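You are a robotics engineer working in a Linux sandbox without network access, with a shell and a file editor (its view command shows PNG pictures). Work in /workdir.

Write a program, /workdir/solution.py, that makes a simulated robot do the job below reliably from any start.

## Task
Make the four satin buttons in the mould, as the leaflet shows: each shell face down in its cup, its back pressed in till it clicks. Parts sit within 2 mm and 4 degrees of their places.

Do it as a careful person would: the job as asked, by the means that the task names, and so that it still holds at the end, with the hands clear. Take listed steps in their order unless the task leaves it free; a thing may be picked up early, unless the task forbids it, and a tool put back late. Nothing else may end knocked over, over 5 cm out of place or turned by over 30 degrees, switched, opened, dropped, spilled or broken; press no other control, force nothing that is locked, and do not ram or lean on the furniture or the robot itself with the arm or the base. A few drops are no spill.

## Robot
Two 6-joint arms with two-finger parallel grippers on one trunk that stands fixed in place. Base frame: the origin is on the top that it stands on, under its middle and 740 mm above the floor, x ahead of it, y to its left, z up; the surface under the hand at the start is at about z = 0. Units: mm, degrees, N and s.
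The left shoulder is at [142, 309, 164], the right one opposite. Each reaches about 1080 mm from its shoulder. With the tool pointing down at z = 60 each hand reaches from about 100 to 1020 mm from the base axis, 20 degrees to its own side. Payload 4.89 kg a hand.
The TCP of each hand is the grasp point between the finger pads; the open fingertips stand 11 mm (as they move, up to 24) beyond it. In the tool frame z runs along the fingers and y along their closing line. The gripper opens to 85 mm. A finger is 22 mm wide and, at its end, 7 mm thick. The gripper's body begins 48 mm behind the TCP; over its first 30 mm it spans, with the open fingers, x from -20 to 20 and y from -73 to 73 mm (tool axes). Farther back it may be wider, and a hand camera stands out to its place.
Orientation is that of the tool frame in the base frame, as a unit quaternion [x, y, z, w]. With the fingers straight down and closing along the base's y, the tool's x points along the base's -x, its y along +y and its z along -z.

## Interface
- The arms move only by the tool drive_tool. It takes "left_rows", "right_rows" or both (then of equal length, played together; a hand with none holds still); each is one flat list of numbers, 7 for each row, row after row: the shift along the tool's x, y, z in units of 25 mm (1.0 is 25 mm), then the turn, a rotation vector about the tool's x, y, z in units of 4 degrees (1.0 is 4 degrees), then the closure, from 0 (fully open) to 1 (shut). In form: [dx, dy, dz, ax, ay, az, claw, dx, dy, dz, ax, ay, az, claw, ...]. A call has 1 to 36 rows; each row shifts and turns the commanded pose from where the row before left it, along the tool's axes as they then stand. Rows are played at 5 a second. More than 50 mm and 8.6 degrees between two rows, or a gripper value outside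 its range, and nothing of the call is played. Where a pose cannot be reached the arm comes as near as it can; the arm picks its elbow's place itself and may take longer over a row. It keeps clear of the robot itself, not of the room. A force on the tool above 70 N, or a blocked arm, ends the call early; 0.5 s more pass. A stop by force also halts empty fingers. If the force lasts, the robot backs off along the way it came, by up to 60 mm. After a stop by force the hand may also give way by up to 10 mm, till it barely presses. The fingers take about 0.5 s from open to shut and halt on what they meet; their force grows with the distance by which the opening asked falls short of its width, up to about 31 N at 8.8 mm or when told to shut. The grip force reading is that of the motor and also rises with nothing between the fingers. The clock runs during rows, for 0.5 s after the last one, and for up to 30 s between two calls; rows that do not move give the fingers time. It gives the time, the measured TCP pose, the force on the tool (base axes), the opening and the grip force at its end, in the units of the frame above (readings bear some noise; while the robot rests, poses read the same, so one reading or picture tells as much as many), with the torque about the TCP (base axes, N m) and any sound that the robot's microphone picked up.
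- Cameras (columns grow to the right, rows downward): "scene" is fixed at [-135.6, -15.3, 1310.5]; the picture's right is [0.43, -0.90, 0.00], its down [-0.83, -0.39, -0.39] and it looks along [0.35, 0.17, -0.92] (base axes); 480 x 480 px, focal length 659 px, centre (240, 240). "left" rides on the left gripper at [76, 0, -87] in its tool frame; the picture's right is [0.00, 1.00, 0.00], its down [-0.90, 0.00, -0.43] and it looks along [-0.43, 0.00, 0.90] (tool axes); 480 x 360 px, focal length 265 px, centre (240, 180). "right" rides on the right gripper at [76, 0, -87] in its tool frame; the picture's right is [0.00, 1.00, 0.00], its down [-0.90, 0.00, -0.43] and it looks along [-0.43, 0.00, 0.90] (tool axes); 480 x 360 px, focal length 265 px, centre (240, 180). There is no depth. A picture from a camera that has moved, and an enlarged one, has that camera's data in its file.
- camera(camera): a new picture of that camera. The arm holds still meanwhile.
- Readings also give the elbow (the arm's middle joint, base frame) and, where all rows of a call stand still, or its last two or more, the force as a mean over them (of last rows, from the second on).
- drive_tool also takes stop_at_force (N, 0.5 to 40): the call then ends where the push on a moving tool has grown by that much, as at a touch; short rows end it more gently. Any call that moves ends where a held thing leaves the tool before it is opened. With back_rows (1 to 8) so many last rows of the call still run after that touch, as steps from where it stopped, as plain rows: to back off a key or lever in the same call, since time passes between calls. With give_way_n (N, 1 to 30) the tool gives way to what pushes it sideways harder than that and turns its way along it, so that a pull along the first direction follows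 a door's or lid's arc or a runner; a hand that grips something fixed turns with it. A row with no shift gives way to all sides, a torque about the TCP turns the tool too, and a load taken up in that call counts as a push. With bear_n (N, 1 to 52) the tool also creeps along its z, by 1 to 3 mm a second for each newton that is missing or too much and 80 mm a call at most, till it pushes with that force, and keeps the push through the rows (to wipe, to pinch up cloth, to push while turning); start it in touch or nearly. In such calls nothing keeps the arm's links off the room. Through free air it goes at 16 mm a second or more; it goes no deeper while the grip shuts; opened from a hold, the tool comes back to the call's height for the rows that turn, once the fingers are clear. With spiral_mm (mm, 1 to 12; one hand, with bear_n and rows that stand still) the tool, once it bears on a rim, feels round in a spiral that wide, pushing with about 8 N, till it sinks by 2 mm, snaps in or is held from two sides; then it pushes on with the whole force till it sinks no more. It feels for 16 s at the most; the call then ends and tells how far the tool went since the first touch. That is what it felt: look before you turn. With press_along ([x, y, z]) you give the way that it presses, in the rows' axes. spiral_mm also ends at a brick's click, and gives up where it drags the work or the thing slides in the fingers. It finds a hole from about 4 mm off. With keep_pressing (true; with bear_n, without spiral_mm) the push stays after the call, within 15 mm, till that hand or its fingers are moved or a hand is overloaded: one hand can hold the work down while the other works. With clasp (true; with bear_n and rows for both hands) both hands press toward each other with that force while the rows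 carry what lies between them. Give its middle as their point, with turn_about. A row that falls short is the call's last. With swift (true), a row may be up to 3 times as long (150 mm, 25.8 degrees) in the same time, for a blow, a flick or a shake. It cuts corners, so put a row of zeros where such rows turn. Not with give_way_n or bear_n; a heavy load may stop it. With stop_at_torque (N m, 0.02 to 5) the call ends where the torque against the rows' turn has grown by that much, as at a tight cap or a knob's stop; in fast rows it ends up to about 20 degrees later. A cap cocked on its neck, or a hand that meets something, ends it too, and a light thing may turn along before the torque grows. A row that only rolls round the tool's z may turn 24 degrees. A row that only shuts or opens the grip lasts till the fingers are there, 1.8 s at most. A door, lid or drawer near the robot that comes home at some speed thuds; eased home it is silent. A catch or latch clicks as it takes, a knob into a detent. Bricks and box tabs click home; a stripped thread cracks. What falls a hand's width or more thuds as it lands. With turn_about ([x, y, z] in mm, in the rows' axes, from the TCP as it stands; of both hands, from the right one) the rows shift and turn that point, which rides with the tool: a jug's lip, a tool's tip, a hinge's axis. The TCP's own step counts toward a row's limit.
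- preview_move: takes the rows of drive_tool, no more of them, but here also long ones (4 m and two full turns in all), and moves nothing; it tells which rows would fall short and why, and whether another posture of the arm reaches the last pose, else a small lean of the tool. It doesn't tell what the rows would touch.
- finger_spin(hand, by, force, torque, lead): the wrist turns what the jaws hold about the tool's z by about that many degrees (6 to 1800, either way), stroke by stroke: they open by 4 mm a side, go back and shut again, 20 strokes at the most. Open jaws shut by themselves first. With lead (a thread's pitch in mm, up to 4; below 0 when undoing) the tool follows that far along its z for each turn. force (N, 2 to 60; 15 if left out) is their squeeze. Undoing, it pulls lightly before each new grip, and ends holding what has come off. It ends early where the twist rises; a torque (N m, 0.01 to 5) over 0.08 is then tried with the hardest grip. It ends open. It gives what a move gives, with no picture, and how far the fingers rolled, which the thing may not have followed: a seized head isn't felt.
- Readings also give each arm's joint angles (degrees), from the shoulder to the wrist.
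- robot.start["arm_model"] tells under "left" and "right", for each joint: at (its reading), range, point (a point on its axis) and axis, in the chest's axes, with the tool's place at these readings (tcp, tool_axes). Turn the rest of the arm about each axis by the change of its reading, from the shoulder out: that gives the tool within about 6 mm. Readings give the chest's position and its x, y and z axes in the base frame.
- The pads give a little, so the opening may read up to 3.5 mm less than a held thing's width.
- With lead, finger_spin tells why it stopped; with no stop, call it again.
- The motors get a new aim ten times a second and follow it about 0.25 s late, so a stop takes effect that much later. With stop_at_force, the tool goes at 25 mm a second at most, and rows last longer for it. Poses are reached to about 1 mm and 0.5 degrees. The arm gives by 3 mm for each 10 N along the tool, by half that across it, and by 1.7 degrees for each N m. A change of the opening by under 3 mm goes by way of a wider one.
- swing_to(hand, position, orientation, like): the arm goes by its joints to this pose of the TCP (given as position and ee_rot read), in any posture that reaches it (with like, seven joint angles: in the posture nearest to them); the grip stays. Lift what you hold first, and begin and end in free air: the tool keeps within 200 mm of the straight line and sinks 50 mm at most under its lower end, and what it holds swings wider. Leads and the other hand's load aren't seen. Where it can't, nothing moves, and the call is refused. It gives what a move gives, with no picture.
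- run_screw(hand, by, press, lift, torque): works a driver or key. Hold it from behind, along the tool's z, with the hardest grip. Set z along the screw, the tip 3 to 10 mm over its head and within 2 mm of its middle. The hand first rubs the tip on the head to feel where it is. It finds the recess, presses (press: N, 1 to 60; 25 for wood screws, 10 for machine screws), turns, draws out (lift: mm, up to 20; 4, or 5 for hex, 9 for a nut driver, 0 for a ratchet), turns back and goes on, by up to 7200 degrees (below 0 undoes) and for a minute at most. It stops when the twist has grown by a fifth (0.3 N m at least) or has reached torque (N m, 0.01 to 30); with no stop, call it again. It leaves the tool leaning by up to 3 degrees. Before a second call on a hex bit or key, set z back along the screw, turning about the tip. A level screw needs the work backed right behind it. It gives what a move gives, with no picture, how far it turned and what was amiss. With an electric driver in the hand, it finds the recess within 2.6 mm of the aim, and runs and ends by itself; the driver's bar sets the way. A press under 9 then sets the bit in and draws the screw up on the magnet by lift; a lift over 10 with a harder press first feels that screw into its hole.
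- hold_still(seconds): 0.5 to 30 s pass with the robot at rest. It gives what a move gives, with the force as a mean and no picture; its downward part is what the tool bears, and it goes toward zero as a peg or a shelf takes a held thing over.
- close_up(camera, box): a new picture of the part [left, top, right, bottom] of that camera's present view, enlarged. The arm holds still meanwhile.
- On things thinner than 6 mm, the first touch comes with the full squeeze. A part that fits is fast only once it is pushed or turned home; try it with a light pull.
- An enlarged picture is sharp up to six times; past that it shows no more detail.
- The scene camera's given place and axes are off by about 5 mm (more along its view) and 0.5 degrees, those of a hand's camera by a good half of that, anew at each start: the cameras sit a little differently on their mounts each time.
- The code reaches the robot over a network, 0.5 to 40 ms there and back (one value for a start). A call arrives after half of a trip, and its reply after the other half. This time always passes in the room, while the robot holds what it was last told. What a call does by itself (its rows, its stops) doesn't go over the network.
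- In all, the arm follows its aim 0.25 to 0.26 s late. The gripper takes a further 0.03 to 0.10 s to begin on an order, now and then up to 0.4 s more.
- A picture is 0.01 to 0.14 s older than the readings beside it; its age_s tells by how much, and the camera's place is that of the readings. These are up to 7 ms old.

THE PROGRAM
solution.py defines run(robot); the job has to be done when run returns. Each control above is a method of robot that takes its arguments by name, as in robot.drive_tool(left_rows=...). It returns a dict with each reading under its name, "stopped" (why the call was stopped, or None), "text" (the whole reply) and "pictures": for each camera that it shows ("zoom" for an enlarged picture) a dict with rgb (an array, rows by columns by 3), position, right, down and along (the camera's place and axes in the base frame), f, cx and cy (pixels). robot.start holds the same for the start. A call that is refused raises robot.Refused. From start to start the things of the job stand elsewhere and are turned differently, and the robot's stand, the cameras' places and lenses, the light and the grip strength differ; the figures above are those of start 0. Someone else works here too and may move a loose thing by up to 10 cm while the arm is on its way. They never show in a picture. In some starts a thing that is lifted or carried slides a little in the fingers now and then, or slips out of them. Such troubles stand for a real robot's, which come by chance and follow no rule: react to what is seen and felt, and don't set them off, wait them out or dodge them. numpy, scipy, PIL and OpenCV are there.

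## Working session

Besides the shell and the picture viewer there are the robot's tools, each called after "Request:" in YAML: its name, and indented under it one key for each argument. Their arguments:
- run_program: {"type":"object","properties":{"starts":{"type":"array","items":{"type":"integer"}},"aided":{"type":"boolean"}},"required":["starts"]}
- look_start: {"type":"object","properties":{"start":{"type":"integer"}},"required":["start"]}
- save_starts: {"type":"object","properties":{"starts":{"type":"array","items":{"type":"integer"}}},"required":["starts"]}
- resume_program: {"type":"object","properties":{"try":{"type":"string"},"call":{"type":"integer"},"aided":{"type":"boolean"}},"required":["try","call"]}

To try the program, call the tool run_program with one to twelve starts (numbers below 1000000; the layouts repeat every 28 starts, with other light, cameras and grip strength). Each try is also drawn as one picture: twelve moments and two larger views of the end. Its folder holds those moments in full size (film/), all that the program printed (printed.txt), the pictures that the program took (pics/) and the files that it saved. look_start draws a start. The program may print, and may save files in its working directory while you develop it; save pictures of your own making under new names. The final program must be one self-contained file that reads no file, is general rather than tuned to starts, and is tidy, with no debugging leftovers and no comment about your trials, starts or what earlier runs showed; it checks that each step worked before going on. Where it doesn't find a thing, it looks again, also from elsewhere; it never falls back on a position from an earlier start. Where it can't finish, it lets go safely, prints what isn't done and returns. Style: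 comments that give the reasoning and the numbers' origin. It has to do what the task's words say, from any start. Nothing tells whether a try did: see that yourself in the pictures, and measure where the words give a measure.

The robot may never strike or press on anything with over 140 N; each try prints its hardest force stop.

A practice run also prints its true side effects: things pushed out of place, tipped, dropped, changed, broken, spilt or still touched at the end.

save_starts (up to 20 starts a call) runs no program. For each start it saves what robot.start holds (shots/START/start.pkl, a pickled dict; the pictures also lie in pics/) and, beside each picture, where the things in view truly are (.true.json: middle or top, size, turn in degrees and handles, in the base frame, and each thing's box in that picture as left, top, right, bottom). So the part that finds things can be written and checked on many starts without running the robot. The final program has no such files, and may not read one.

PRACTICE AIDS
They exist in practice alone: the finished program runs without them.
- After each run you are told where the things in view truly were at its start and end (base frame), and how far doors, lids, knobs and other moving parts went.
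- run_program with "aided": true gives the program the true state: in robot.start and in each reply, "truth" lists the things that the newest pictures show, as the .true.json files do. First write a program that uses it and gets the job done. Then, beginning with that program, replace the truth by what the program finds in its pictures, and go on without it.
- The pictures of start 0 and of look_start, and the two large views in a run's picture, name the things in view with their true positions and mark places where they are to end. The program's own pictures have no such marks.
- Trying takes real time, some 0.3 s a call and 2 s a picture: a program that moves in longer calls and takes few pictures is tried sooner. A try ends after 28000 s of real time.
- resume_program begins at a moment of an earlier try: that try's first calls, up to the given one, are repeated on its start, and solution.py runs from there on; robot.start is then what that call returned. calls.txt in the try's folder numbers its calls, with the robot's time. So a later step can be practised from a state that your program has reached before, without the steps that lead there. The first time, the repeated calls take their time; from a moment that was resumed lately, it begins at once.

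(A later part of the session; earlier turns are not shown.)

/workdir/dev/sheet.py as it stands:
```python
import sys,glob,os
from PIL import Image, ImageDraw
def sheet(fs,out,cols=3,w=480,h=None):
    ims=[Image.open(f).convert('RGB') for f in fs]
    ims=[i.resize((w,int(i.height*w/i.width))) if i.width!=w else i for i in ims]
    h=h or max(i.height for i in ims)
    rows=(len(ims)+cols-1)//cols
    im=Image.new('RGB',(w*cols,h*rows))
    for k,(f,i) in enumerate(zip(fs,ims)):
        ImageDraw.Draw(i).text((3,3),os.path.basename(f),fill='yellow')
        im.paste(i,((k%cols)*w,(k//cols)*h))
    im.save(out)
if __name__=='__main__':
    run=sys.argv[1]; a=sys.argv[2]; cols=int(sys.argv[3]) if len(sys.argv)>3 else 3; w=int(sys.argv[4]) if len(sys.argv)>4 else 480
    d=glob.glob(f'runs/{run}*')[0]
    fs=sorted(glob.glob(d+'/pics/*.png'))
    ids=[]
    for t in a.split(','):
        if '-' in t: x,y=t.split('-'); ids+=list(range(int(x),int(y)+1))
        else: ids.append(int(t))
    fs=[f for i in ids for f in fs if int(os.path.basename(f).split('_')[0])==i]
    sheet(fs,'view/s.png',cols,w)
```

Request:
run_program:
  starts: [400,401,402,403,404,405,406,407,408,409,410,411]

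```text
start 400: the program ran to its end; ended at 451 s after 391 calls; force stops 0; side effects: none; picture: runs/065_start400/film.png
truly, at the start (base frame, mm): large satin button shell middle [378.0, 280.0, 6.0], turned -31.0 degrees; small satin button shell middle [309.0, -5.0, 6.0], turned -102.0 degrees; large button back middle [233.0, 221.0, 7.0], turned 126.0 degrees; large button back middle [396.0, 69.0, 7.0], turned 92.0 degrees; small button back middle [391.0, 148.0, 7.0], turned -2.0 degrees; small button back middle [343.0, 446.0, 7.0], turned -37.0 degrees; black ostrich plume middle [526.0, 722.0, 6.0], turned 179.0 degrees; black ostrich plume middle [448.0, 722.0, 6.0], turned -178.0 degrees; gold cuff button middle [595.0, 685.0, 6.0], turned 90.0 degrees; white ostrich plume middle [378.0, 722.0, 6.0], turned 177.0 degrees; leaflet middle [552.0, 87.0, 133.0], turned -97.0 degrees; flap template middle [300.0, -145.0, 11.0], turned -178.0 degrees; leaflet middle [691.0, 980.0, 149.0], turned -90.0 degrees
truly, at the end (base frame, mm): large satin button shell middle [310.0, 260.0, 24.0], turned -161.0 degrees; large satin button shell middle [310.0, 196.0, 24.0], turned 1.0 degrees; small satin button shell middle [310.0, 84.0, 24.0], turned 154.0 degrees; small satin button shell middle [310.0, 138.0, 24.0], turned -91.0 degrees; large button back middle [310.0, 260.0, 32.0], turned 129.0 degrees; large button back middle [310.0, 196.0, 32.0], turned 94.0 degrees; small button back middle [310.0, 138.0, 32.0], turned -3.0 degrees; small button back middle [310.0, 84.0, 32.0], turned -40.0 degrees; leaflet middle [624.0, -535.0, 133.0], turned -90.0 degrees; cloth weight middle [480.0, -490.0, 15.0], turned 90.0 degrees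; cloth weight middle [480.0, -415.0, 15.0], turned 90.0 degrees; leaflet middle [552.0, 87.0, 133.0], turned -97.0 degrees; cloth weight middle [480.0, -340.0, 15.0], turned 90.0 degrees
Trouble: the fingers missed a large shell
Four buttons are made.

start 401: the program ran to its end; ended at 398 s after 353 calls; force stops 0; side effects: none; picture: runs/065_start401/film.png
truly, at the start (base frame, mm): large satin button shell middle [248.0, 378.0, 6.0], turned -57.0 degrees; large satin button shell middle [308.0, -111.0, 6.0], turned -25.0 degrees; small satin button shell middle [198.0, 125.0, 6.0], turned -66.0 degrees; small satin button shell middle [370.0, 197.0, 6.0], turned 74.0 degrees; large button back middle [145.0, 29.0, 7.0], turned -173.0 degrees; large button back middle [213.0, 0.0, 7.0], turned 117.0 degrees; small button back middle [391.0, -8.0, 7.0], turned 77.0 degrees; small button back middle [258.0, 262.0, 7.0], turned -87.0 degrees; leaflet middle [534.0, 195.0, 133.0], turned -92.0 degrees; gold cuff button middle [595.0, 585.0, 6.0], turned 90.0 degrees; black ostrich plume middle [526.0, 622.0, 6.0], turned 179.0 degrees; black ostrich plume middle [448.0, 622.0, 6.0], turned -178.0 degrees; leaflet middle [691.0, 880.0, 149.0], turned -90.0 degrees
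truly, at the end (base frame, mm): large satin button shell middle [310.0, 96.0, 24.0], turned -56.0 degrees; large satin button shell middle [310.0, 160.0, 24.0], turned -24.0 degrees; small satin button shell middle [310.0, 38.0, 24.0], turned -64.0 degrees; small satin button shell middle [310.0, -16.0, 24.0], turned 33.0 degrees; large button back middle [310.0, 96.0, 32.0], turned -172.0 degrees; large button back middle [310.0, 160.0, 32.0], turned 119.0 degrees; small button back middle [310.0, 38.0, 32.0], turned 72.0 degrees; small button back middle [310.0, -16.0, 32.0], turned -83.0 degrees; leaflet middle [534.0, 195.0, 133.0], turned -92.0 degrees
Trouble: a small shell did not lie ready where it had been seen
Four buttons are made.

start 402: the program ran to its end; ended at 381 s after 330 calls; force stops 0; side effects: none; picture: runs/065_start402/film.png
truly, at the start (base frame, mm): large satin button shell middle [150.0, 310.0, 6.0], turned 17.0 degrees; large satin button shell middle [399.0, 223.0, 6.0], turned -165.0 degrees; small satin button shell middle [382.0, 394.0, 6.0], turned -104.0 degrees; small satin button shell middle [207.0, 400.0, 6.0], turned 119.0 degrees; large button back middle [180.0, 94.0, 7.0], turned -131.0 degrees; large button back middle [254.0, -22.0, 7.0], turned 135.0 degrees; small button back middle [234.0, 128.0, 7.0], turned 33.0 degrees; small button back middle [263.0, 326.0, 7.0], turned -31.0 degrees; leaflet middle [555.0, 123.0, 133.0], turned -91.0 degrees; white ostrich plume middle [378.0, 672.0, 6.0], turned 177.0 degrees; black ostrich plume middle [448.0, 672.0, 6.0], turned -178.0 degrees; black ostrich plume middle [526.0, 672.0, 6.0], turned 179.0 degrees; flap template middle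 [300.0, -195.0, 11.0], turned -178.0 degrees; gold cuff button middle [595.0, 635.0, 6.0], turned 90.0 degrees
truly, at the end (base frame, mm): large satin button shell middle [310.0, 146.0, 24.0], turned 15.0 degrees; large satin button shell middle [310.0, 210.0, 24.0], turned -164.0 degrees; small satin button shell middle [310.0, 88.0, 24.0], turned -104.0 degrees; small satin button shell middle [310.0, 34.0, 24.0], turned 114.0 degrees; large button back middle [310.0, 210.0, 32.0], turned -129.0 degrees; large button back middle [310.0, 146.0, 32.0], turned 136.0 degrees; small button back middle [310.0, 88.0, 32.0], turned 30.0 degrees; small button back middle [310.0, 34.0, 32.0], turned -31.0 degrees; leaflet middle [555.0, 123.0, 133.0], turned -91.0 degrees
Four buttons are made.

start 403: the program ran to its end; ended at 390 s after 338 calls; force stops 0; side effects: none; picture: runs/065_start403/film.png
truly, at the start (base frame, mm): large satin button shell middle [297.0, -106.0, 6.0], turned -168.0 degrees; large satin button shell middle [405.0, 81.0, 6.0], turned 78.0 degrees; small satin button shell middle [93.0, 167.0, 6.0], turned -32.0 degrees; small satin button shell middle [404.0, -107.0, 6.0], turned -91.0 degrees; large button back middle [200.0, 58.0, 7.0], turned 78.0 degrees; large button back middle [323.0, 319.0, 7.0], turned 174.0 degrees; small button back middle [86.0, -51.0, 7.0], turned -77.0 degrees; small button back middle [368.0, 185.0, 7.0], turned 99.0 degrees; leaflet middle [553.0, 117.0, 133.0], turned -94.0 degrees; cloth weight middle [480.0, -365.0, 15.0], turned 90.0 degrees; flap template middle [300.0, -245.0, 11.0], turned -178.0 degrees; cloth weight middle [480.0, -440.0, 15.0], turned 90.0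 degrees; collar template middle [315.0, -350.0, 11.0], turned 2.0 degrees; gold cuff button middle [595.0, 585.0, 6.0], turned 90.0 degrees; black ostrich plume middle [526.0, 622.0, 6.0], turned 179.0 degrees; black ostrich plume middle [448.0, 622.0, 6.0], turned -178.0 degrees
truly, at the end (base frame, mm): large satin button shell middle [310.0, 96.0, 24.0], turned -170.0 degrees; large satin button shell middle [310.0, 160.0, 24.0], turned 90.0 degrees; small satin button shell middle [310.0, -16.0, 24.0], turned -33.0 degrees; small satin button shell middle [310.0, 38.0, 24.0], turned -82.0 degrees; large button back middle [310.0, 96.0, 32.0], turned 77.0 degrees; large button back middle [310.0, 160.0, 32.0], turned 174.0 degrees; small button back middle [310.0, 38.0, 32.0], turned -78.0 degrees; small button back middle [310.0, -16.0, 32.0], turned 100.0 degrees; leaflet middle [553.0, 117.0, 133.0], turned -94.0 degrees
Four buttons are made.

start 404: the program ran to its end; ended at 398 s after 361 calls; force stops 0; side effects: none; picture: runs/065_start404/film.png
truly, at the start (base frame, mm): large satin button shell middle [225.0, 202.0, 6.0], turned -180.0 degrees; large satin button shell middle [168.0, 119.0, 6.0], turned 126.0 degrees; small satin button shell middle [329.0, 389.0, 6.0], turned 101.0 degrees; small satin button shell middle [386.0, 67.0, 6.0], turned -170.0 degrees; large button back middle [277.0, -90.0, 7.0], turned 109.0 degrees; large button back middle [75.0, 207.0, 7.0], turned -5.0 degrees; small button back middle [225.0, 117.0, 7.0], turned -159.0 degrees; small button back middle [316.0, -149.0, 7.0], turned 85.0 degrees; leaflet middle [535.0, 88.0, 133.0], turned -89.0 degrees; black ostrich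 plume middle [448.0, 622.0, 6.0], turned -178.0 degrees; white ostrich plume middle [378.0, 622.0, 6.0], turned 177.0 degrees; black ostrich plume middle [526.0, 622.0, 6.0], turned 179.0 degrees; gold cuff button middle [595.0, 585.0, 6.0], turned 90.0 degrees; flap template middle [300.0, -245.0, 11.0], turned -178.0 degrees
truly, at the end (base frame, mm): large satin button shell middle [310.0, 160.0, 24.0], turned 178.0 degrees; large satin button shell middle [310.0, 96.0, 24.0], turned 126.0 degrees; small satin button shell middle [310.0, 38.0, 24.0], turned 106.0 degrees; small satin button shell middle [310.0, -16.0, 24.0], turned -171.0 degrees; large button back middle [310.0, 160.0, 32.0], turned 109.0 degrees; large button back middle [310.0, 96.0, 32.0], turned -7.0 degrees; small button back middle [310.0, 38.0, 32.0], turned -159.0 degrees; small button back middle [310.0, -16.0, 32.0], turned 84.0 degrees; leaflet middle [535.0, 88.0, 133.0], turned -89.0 degrees
Trouble: a large shell did not lie ready where it had been seen
Four buttons are made.

start 405: the program ran to its end; ended at 385 s after 332 calls; force stops 0; side effects: none; picture: runs/065_start405/film.png
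truly, at the start (base frame, mm): large satin button shell middle [326.0, 274.0, 6.0], turned -133.0 degrees; large satin button shell middle [271.0, -132.0, 6.0], turned 71.0 degrees; small satin button shell middle [96.0, 285.0, 6.0], turned 72.0 degrees; small satin button shell middle [471.0, -160.0, 6.0], turned -173.0 degrees; large button back middle [232.0, 29.0, 7.0], turned -101.0 degrees; large button back middle [227.0, 208.0, 7.0], turned 109.0 degrees; small button back middle [377.0, 130.0, 7.0], turned 1.0 degrees; small button back middle [374.0, 40.0, 7.0], turned 59.0 degrees; leaflet middle [554.0, 170.0, 133.0], turned -103.0 degrees; white ostrich plume middle [378.0, 622.0, 6.0], turned 177.0 degrees; black ostrich plume middle [448.0, 622.0, 6.0], turned -178.0 degrees; black ostrich plume middle [526.0, 622.0, 6.0], turned 179.0 degrees; gold cuff button middle [595.0, 585.0, 6.0], turned 90.0 degrees
truly, at the end (base frame, mm): large satin button shell middle [310.0, 96.0, 24.0], turned -136.0 degrees; large satin button shell middle [310.0, 160.0, 24.0], turned 69.0 degrees; small satin button shell middle [310.0, -16.0, 24.0], turned 74.0 degrees; small satin button shell middle [310.0, 38.0, 24.0], turned -172.0 degrees; large button back middle [310.0, 160.0, 32.0], turned -101.0 degrees; large button back middle [310.0, 96.0, 32.0], turned 108.0 degrees; small button back middle [310.0, 38.0, 32.0], turned -6.0 degrees; small button back middle [310.0, -16.0, 32.0], turned 59.0 degrees; leaflet middle [554.0, 170.0, 133.0], turned -103.0 degrees
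Four buttons are made.

start 406: the program ran to its end; ended at 374 s after 335 calls; force stops 0; side effects: none; picture: runs/065_start406/film.png
truly, at the start (base frame, mm): large satin button shell middle [83.0, 144.0, 6.0], turned -58.0 degrees; large satin button shell middle [114.0, 67.0, 6.0], turned -26.0 degrees; small satin button shell middle [331.0, 375.0, 6.0], turned -120.0 degrees; small satin button shell middle [140.0, -120.0, 6.0], turned -62.0 degrees; large button back middle [155.0, -14.0, 7.0], turned -155.0 degrees; large button back middle [113.0, 227.0, 7.0], turned 87.0 degrees; small button back middle [320.0, -12.0, 7.0], turned -143.0 degrees; small button back middle [210.0, -49.0, 7.0], turned 72.0 degrees; leaflet middle [482.0, 179.0, 133.0], turned -90.0 degrees; gold cuff button middle [545.0, 635.0, 6.0], turned 90.0 degrees; black ostrich plume middle [476.0, 672.0, 6.0], turned 179.0 degrees; black ostrich plume middle [398.0, 672.0, 6.0], turned -178.0 degrees; flap template middle [250.0, -195.0, 11.0], turned -178.0 degrees; leaflet middle [641.0, 930.0, 149.0], turned -90.0 degrees; cloth weight middle [430.0, -315.0, 15.0], turned 90.0 degrees
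truly, at the end (base frame, mm): large satin button shell middle [260.0, 146.0, 24.0], turned -60.0 degrees; large satin button shell middle [260.0, 210.0, 24.0], turned -27.0 degrees; small satin button shell middle [260.0, 34.0, 24.0], turned -121.0 degrees; small satin button shell middle [260.0, 88.0, 24.0], turned -66.0 degrees; large button back middle [260.0, 210.0, 32.0], turned -154.0 degrees; large button back middle [260.0, 146.0, 32.0], turned 89.0 degrees; small button back middle [260.0, 34.0, 32.0], turned -147.0 degrees; small button back middle [260.0, 88.0, 32.0], turned 71.0 degrees; leaflet middle [482.0, 179.0, 133.0], turned -90.0 degrees
Four buttons are made.

start 407: the program ran to its end; ended at 376 s after 334 calls; force stops 0; side effects: none; picture: runs/065_start407/film.png
truly, at the start (base frame, mm): large satin button shell middle [217.0, 188.0, 6.0], turned -74.0 degrees; large satin button shell middle [175.0, 58.0, 6.0], turned 69.0 degrees; small satin button shell middle [368.0, 356.0, 6.0], turned -102.0 degrees; small satin button shell middle [195.0, 251.0, 6.0], turned -21.0 degrees; large button back middle [367.0, -3.0, 7.0], turned -114.0 degrees; large button back middle [137.0, 166.0, 7.0], turned 77.0 degrees; small button back middle [285.0, -38.0, 7.0], turned 17.0 degrees; small button back middle [243.0, 45.0, 7.0], turned 26.0 degrees; leaflet middle [512.0, 173.0, 133.0], turned -90.0 degrees; flap template middle [300.0, -145.0, 11.0], turned -178.0 degrees; gold cuff button middle [595.0, 685.0, 6.0], turned 90.0 degrees; black ostrich plume middle [448.0, 722.0, 6.0], turned -178.0 degrees; black ostrich plume middle [526.0, 722.0, 6.0], turned 179.0 degrees; white ostrich plume middle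 [378.0, 722.0, 6.0], turned 177.0 degrees; collar template middle [315.0, -250.0, 11.0], turned 2.0 degrees; cloth weight middle [480.0, -265.0, 15.0], turned 90.0 degrees
truly, at the end (base frame, mm): large satin button shell middle [310.0, 196.0, 24.0], turned -75.0 degrees; large satin button shell middle [310.0, 260.0, 24.0], turned 67.0 degrees; small satin button shell middle [310.0, 84.0, 24.0], turned -87.0 degrees; small satin button shell middle [310.0, 138.0, 24.0], turned -22.0 degrees; large button back middle [310.0, 196.0, 32.0], turned -115.0 degrees; large button back middle [310.0, 260.0, 32.0], turned 79.0 degrees; small button back middle [310.0, 84.0, 32.0], turned 17.0 degrees; small button back middle [310.0, 138.0, 32.0], turned 27.0 degrees; leaflet middle [512.0, 173.0, 133.0], turned -90.0 degrees
Four buttons are made.

start 408: the program ran to its end; ended at 386 s after 340 calls; force stops 0; side effects: none; picture: runs/065_start408/film.png
truly, at the start (base frame, mm): large satin button shell middle [322.0, 285.0, 6.0], turned 65.0 degrees; large satin button shell middle [190.0, 320.0, 6.0], turned -121.0 degrees; small satin button shell middle [268.0, 351.0, 6.0], turned 174.0 degrees; small satin button shell middle [263.0, -111.0, 6.0], turned -61.0 degrees; large button back middle [40.0, 156.0, 7.0], turned 7.0 degrees; large button back middle [95.0, -15.0, 7.0], turned 46.0 degrees; small button back middle [174.0, 71.0, 7.0], turned 140.0 degrees; small button back middle [311.0, -44.0, 7.0], turned 54.0 degrees; leaflet middle [516.0, 154.0, 133.0], turned -93.0 degrees; gold cuff button middle [545.0, 635.0, 6.0], turned 90.0 degrees; black ostrich plume middle [476.0, 672.0, 6.0], turned 179.0 degrees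; black ostrich plume middle [398.0, 672.0, 6.0], turned -178.0 degrees
truly, at the end (base frame, mm): large satin button shell middle [260.0, 210.0, 24.0], turned 67.0 degrees; large satin button shell middle [260.0, 146.0, 24.0], turned -120.0 degrees; small satin button shell middle [260.0, 34.0, 24.0], turned 170.0 degrees; small satin button shell middle [260.0, 88.0, 24.0], turned -60.0 degrees; large button back middle [260.0, 146.0, 32.0], turned 12.0 degrees; large button back middle [260.0, 210.0, 32.0], turned 46.0 degrees; small button back middle [260.0, 88.0, 32.0], turned 138.0 degrees; small button back middle [260.0, 34.0, 32.0], turned 51.0 degrees; leaflet middle [516.0, 154.0, 133.0], turned -93.0 degrees
Four buttons are made.

start 409: the program ran to its end; ended at 417 s after 372 calls; force stops 0; side effects: none; picture: runs/065_start409/film.png
truly, at the start (base frame, mm): large satin button shell middle [387.0, 124.0, 6.0], turned 85.0 degrees; large satin button shell middle [372.0, -166.0, 6.0], turned -32.0 degrees; small satin button shell middle [372.0, 31.0, 6.0], turned -160.0 degrees; large button back middle [358.0, 289.0, 7.0], turned -156.0 degrees; small button back middle [356.0, -75.0, 7.0], turned 152.0 degrees; small button back middle [109.0, -73.0, 7.0], turned 170.0 degrees; leaflet middle [541.0, 104.0, 133.0], turned -86.0 degrees; cloth weight middle [480.0, -365.0, 15.0], turned 90.0 degrees; flap template middle [300.0, -245.0, 11.0], turned -178.0 degrees; cloth weight middle [480.0, -440.0, 15.0], turned 90.0 degrees; collar template middle [315.0, -350.0, 11.0], turned 2.0 degrees
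truly, at the end (base frame, mm): large satin button shell middle [310.0, 160.0, 24.0], turned 93.0 degrees; large satin button shell middle [310.0, 96.0, 24.0], turned -29.0 degrees; small satin button shell middle [310.0, -16.0, 24.0], turned 160.0 degrees; small satin button shell middle [310.0, 38.0, 24.0], turned 109.0 degrees; large button back middle [310.0, 160.0, 32.0], turned 85.0 degrees; large button back middle [310.0, 96.0, 32.0], turned -155.0 degrees; small button back middle [310.0, 38.0, 32.0], turned 154.0 degrees; small button back middle [310.0, -16.0, 32.0], turned 172.0 degrees; leaflet middle [541.0, 104.0, 133.0], turned -86.0 degrees
Trouble: the right hand's move was stopped in row 5 (right hand): the held thing left the tool
Four buttons are made.

start 410: the program ran to its end; ended at 380 s after 340 calls; force stops 0; side effects: none; picture: runs/065_start410/film.png
truly, at the start (base frame, mm): large satin button shell middle [129.0, 69.0, 6.0], turned 142.0 degrees; small satin button shell middle [115.0, 237.0, 6.0], turned -76.0 degrees; small satin button shell middle [149.0, -145.0, 6.0], turned 172.0 degrees; large button back middle [405.0, 158.0, 7.0], turned -49.0 degrees; large button back middle [349.0, 341.0, 7.0], turned -64.0 degrees; small button back middle [144.0, -33.0, 7.0], turned -146.0 degrees; small button back middle [221.0, 280.0, 7.0], turned 122.0 degrees; black ostrich plume middle [448.0, 672.0, 6.0], turned -178.0 degrees; black ostrich plume middle [526.0, 672.0, 6.0], turned 179.0 degrees; white ostrich plume middle [378.0, 672.0, 6.0], turned 177.0 degrees; gold cuff button middle [595.0, 635.0, 6.0], turned 90.0 degrees; leaflet middle [559.0, 72.0, 133.0], turned -92.0 degrees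; flap template middle [300.0, -195.0, 11.0], turned -178.0 degrees; leaflet middle [691.0, 930.0, 149.0], turned -90.0 degrees
truly, at the end (base frame, mm): large satin button shell middle [310.0, 210.0, 24.0], turned 58.0 degrees; large satin button shell middle [310.0, 146.0, 24.0], turned 139.0 degrees; small satin button shell middle [310.0, 34.0, 24.0], turned -73.0 degrees; small satin button shell middle [310.0, 88.0, 24.0], turned 173.0 degrees; large button back middle [310.0, 210.0, 32.0], turned -51.0 degrees; large button back middle [310.0, 146.0, 32.0], turned -66.0 degrees; small button back middle [310.0, 88.0, 32.0], turned -147.0 degrees; small button back middle [310.0, 34.0, 32.0], turned 120.0 degrees; leaflet middle [559.0, 72.0, 133.0], turned -92.0 degrees
Four buttons are made.

start 411: the program ran to its end; ended at 383 s after 337 calls; force stops 0; side effects: none; picture: runs/065_start411/film.png
truly, at the start (base frame, mm): large satin button shell middle [182.0, 79.0, 6.0], turned -91.0 degrees; large satin button shell middle [205.0, 175.0, 6.0], turned -105.0 degrees; small satin button shell middle [308.0, 335.0, 6.0], turned 61.0 degrees; small satin button shell middle [385.0, 64.0, 6.0], turned 76.0 degrees; large button back middle [253.0, -55.0, 7.0], turned 35.0 degrees; large button back middle [379.0, 147.0, 7.0], turned -93.0 degrees; small button back middle [145.0, 1.0, 7.0], turned 149.0 degrees; small button back middle [266.0, 11.0, 7.0], turned -27.0 degrees; leaflet middle [565.0, 119.0, 133.0], turned -103.0 degrees; white ostrich plume middle [378.0, 722.0, 6.0], turned 177.0 degrees; black ostrich plume middle [448.0, 722.0, 6.0], turned -178.0 degrees; black ostrich plume middle [526.0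, 722.0, 6.0], turned 179.0 degrees; gold cuff button middle [595.0, 685.0, 6.0], turned 90.0 degrees; flap template middle [300.0, -145.0, 11.0], turned -178.0 degrees; cloth weight middle [480.0, -265.0, 15.0], turned 90.0 degrees; collar template middle [315.0, -250.0, 11.0], turned 2.0 degrees
truly, at the end (base frame, mm): large satin button shell middle [310.0, 260.0, 24.0], turned -94.0 degrees; large satin button shell middle [310.0, 196.0, 24.0], turned -108.0 degrees; small satin button shell middle [310.0, 84.0, 24.0], turned 60.0 degrees; small satin button shell middle [310.0, 138.0, 24.0], turned 69.0 degrees; large button back middle [310.0, 260.0, 32.0], turned 35.0 degrees; large button back middle [310.0, 196.0, 32.0], turned -92.0 degrees; small button back middle [310.0, 138.0, 32.0], turned 140.0 degrees; small button back middle [310.0, 84.0, 32.0], turned -24.0 degrees; leaflet middle [565.0, 119.0, 133.0], turned -103.0 degrees
Four buttons are made.
```

```bash
cd /workdir; cmp solution.py final_v3.py && cmp solution.py runs/065_start411/solution.py && echo same; for s in 400 401 404 409; do echo $s: $(ls runs/065_start$s/pics | grep png | sed 's/.png//; s/_zoom/z/; s/_right/R/; s/_left/L/' | tr '\n' ' '); done
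```

```text
same
400: 000L 000R 000_scene 008R 012R 015R 019R 022R 027R 030R 034R 035z 036z 037z 038z 039z 040z 041z 042z 045z 048z 062R 063z 064z 065z 066z 070R 071z 072z 073z 074z 077R 078z 079z 083z 085z 098z 118z 122z 124z 137z 154z 158z 160z 172z 189z 193z 195z 208z 226z 229z 231z 262z 265z 267z 300z 303z 305z 337z 346L 349L 352L 355L 358z 360z 391z 402z 412z 423z 433z
401: 000L 000R 000_scene 008R 012R 015R 019R 022R 026R 029R 033R 034z 035z 036z 037z 038z 039z 040z 041z 044z 046z 058z 077z 080z 082z 096z 114z 117z 119z 132z 148z 152z 155z 158R 159z 160z 161z 164R 165z 166z 170R 171z 174z 176z 188z 204z 208z 210z 241z 244z 246z 275z 278z 280z 311z 314z 316z 347z 358z 369z 381z 391z
404: 000L 000R 000_scene 008R 012R 015R 019R 022R 026R 029R 033R 034z 035z 036z 037z 038z 039z 040z 041z 044R 045z 049z 051z 055z 059R 060z 061z 062z 063z 064z 065z 068R 069z 070z 071z 075z 077z 090z 108z 112z 114z 126z 145z 148z 150z 163z 179z 183z 185z 197z 214z 217z 219z 252z 255z 257z 287z 290z 292z 322z 325z 327z 356z 367z 378z 389z 400z
409: 000L 000R 000_scene 010R 013R 017R 020R 024R 028R 031R 035R 036z 037z 038z 039z 040z 041z 042z 043z 046z 049z 062z 080z 083z 086z 098R 099z 100z 101z 102z 103z 104z 107R 108z 109z 110z 114R 115z 118z 121z 134z 153z 157z 159z 171z 188z 192z 194z 205z 223z 226z 228z 260z 263z 265z 296z 299z 301z 331z 334z 336z 366z 378z 390z 400z 412z
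```

```bash
cd /workdir; python3 - <<'E'
import sys; sys.path.insert(0,'dev')
from sheet import sheet
P=lambda s,l:[f'runs/065_start{s}/pics/{x}.png' for x in l]
sheet(P(400,['034_right','045_zoom','048_zoom','062_right'])+P(401,['033_right','152_zoom','155_zoom','158_right'])+P(404,['033_right','051_zoom','055_zoom','059_right'])+P(409,['035_right','083_zoom','086_zoom','098_right']),'view/t.png',4,400)
E
```

```text
(no output)
```

View /workdir/view/t.png

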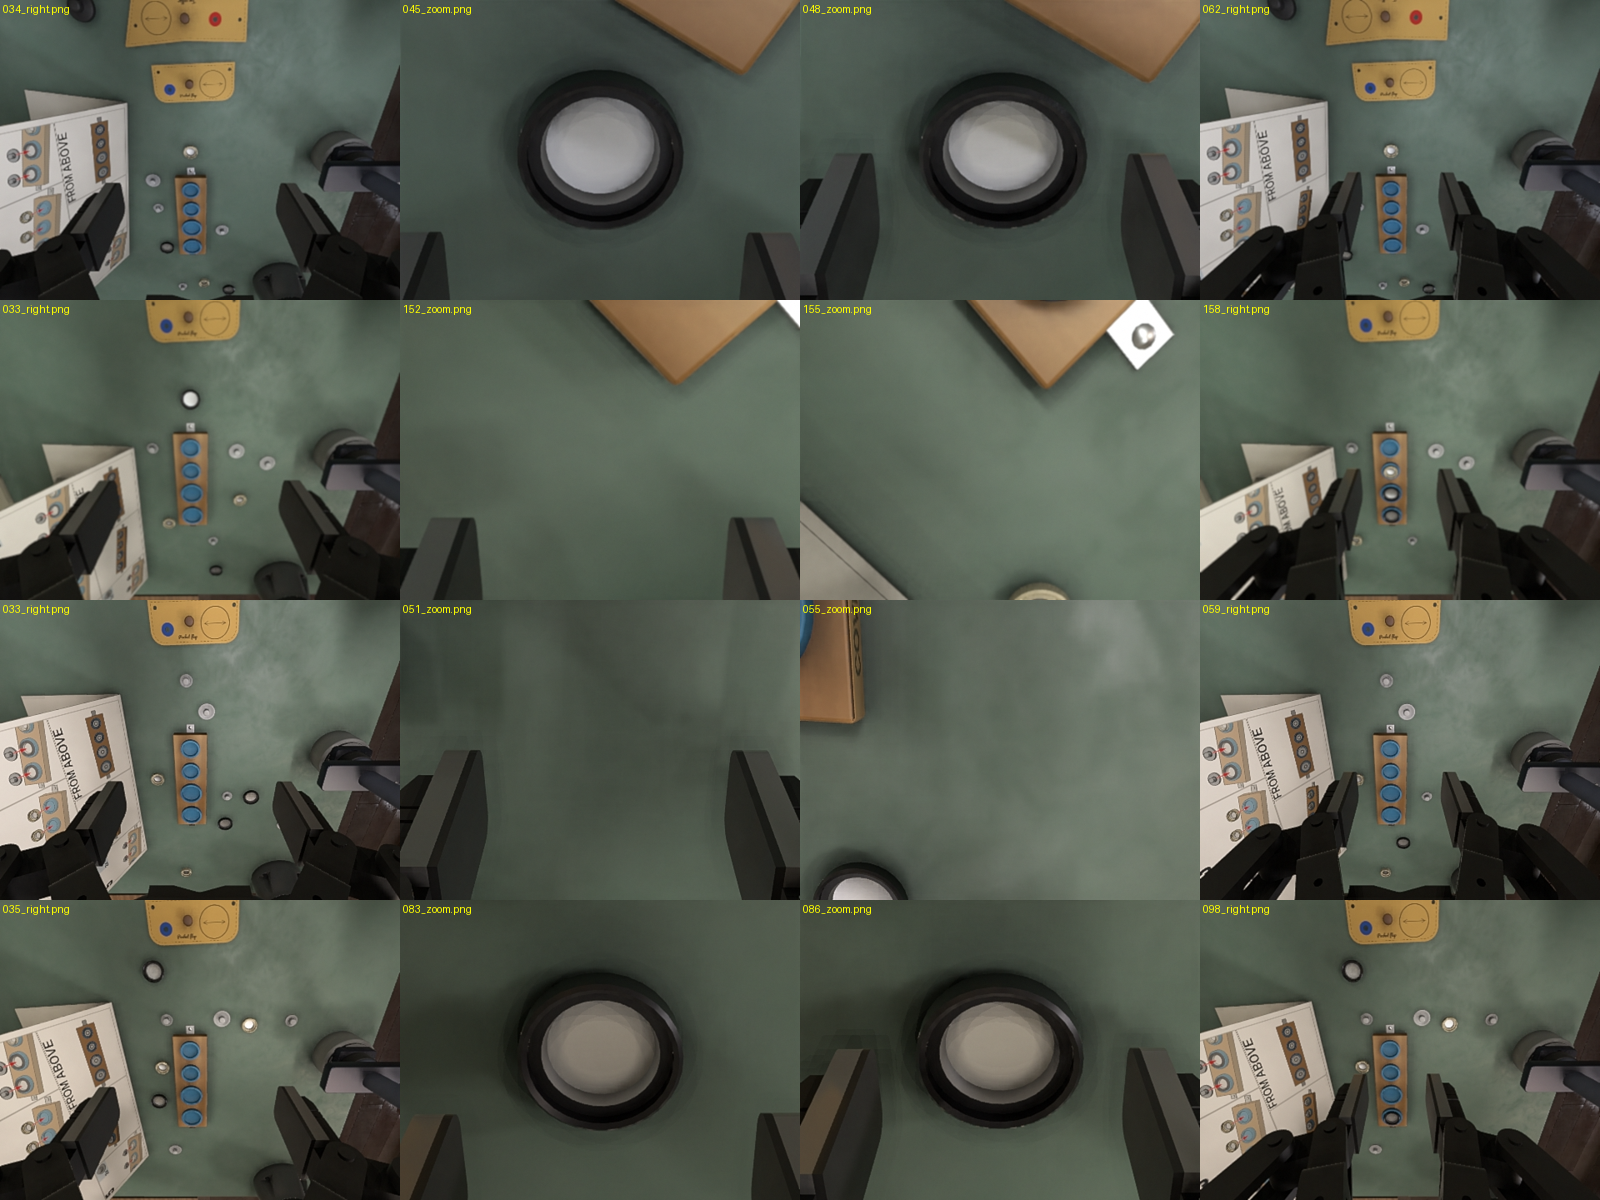

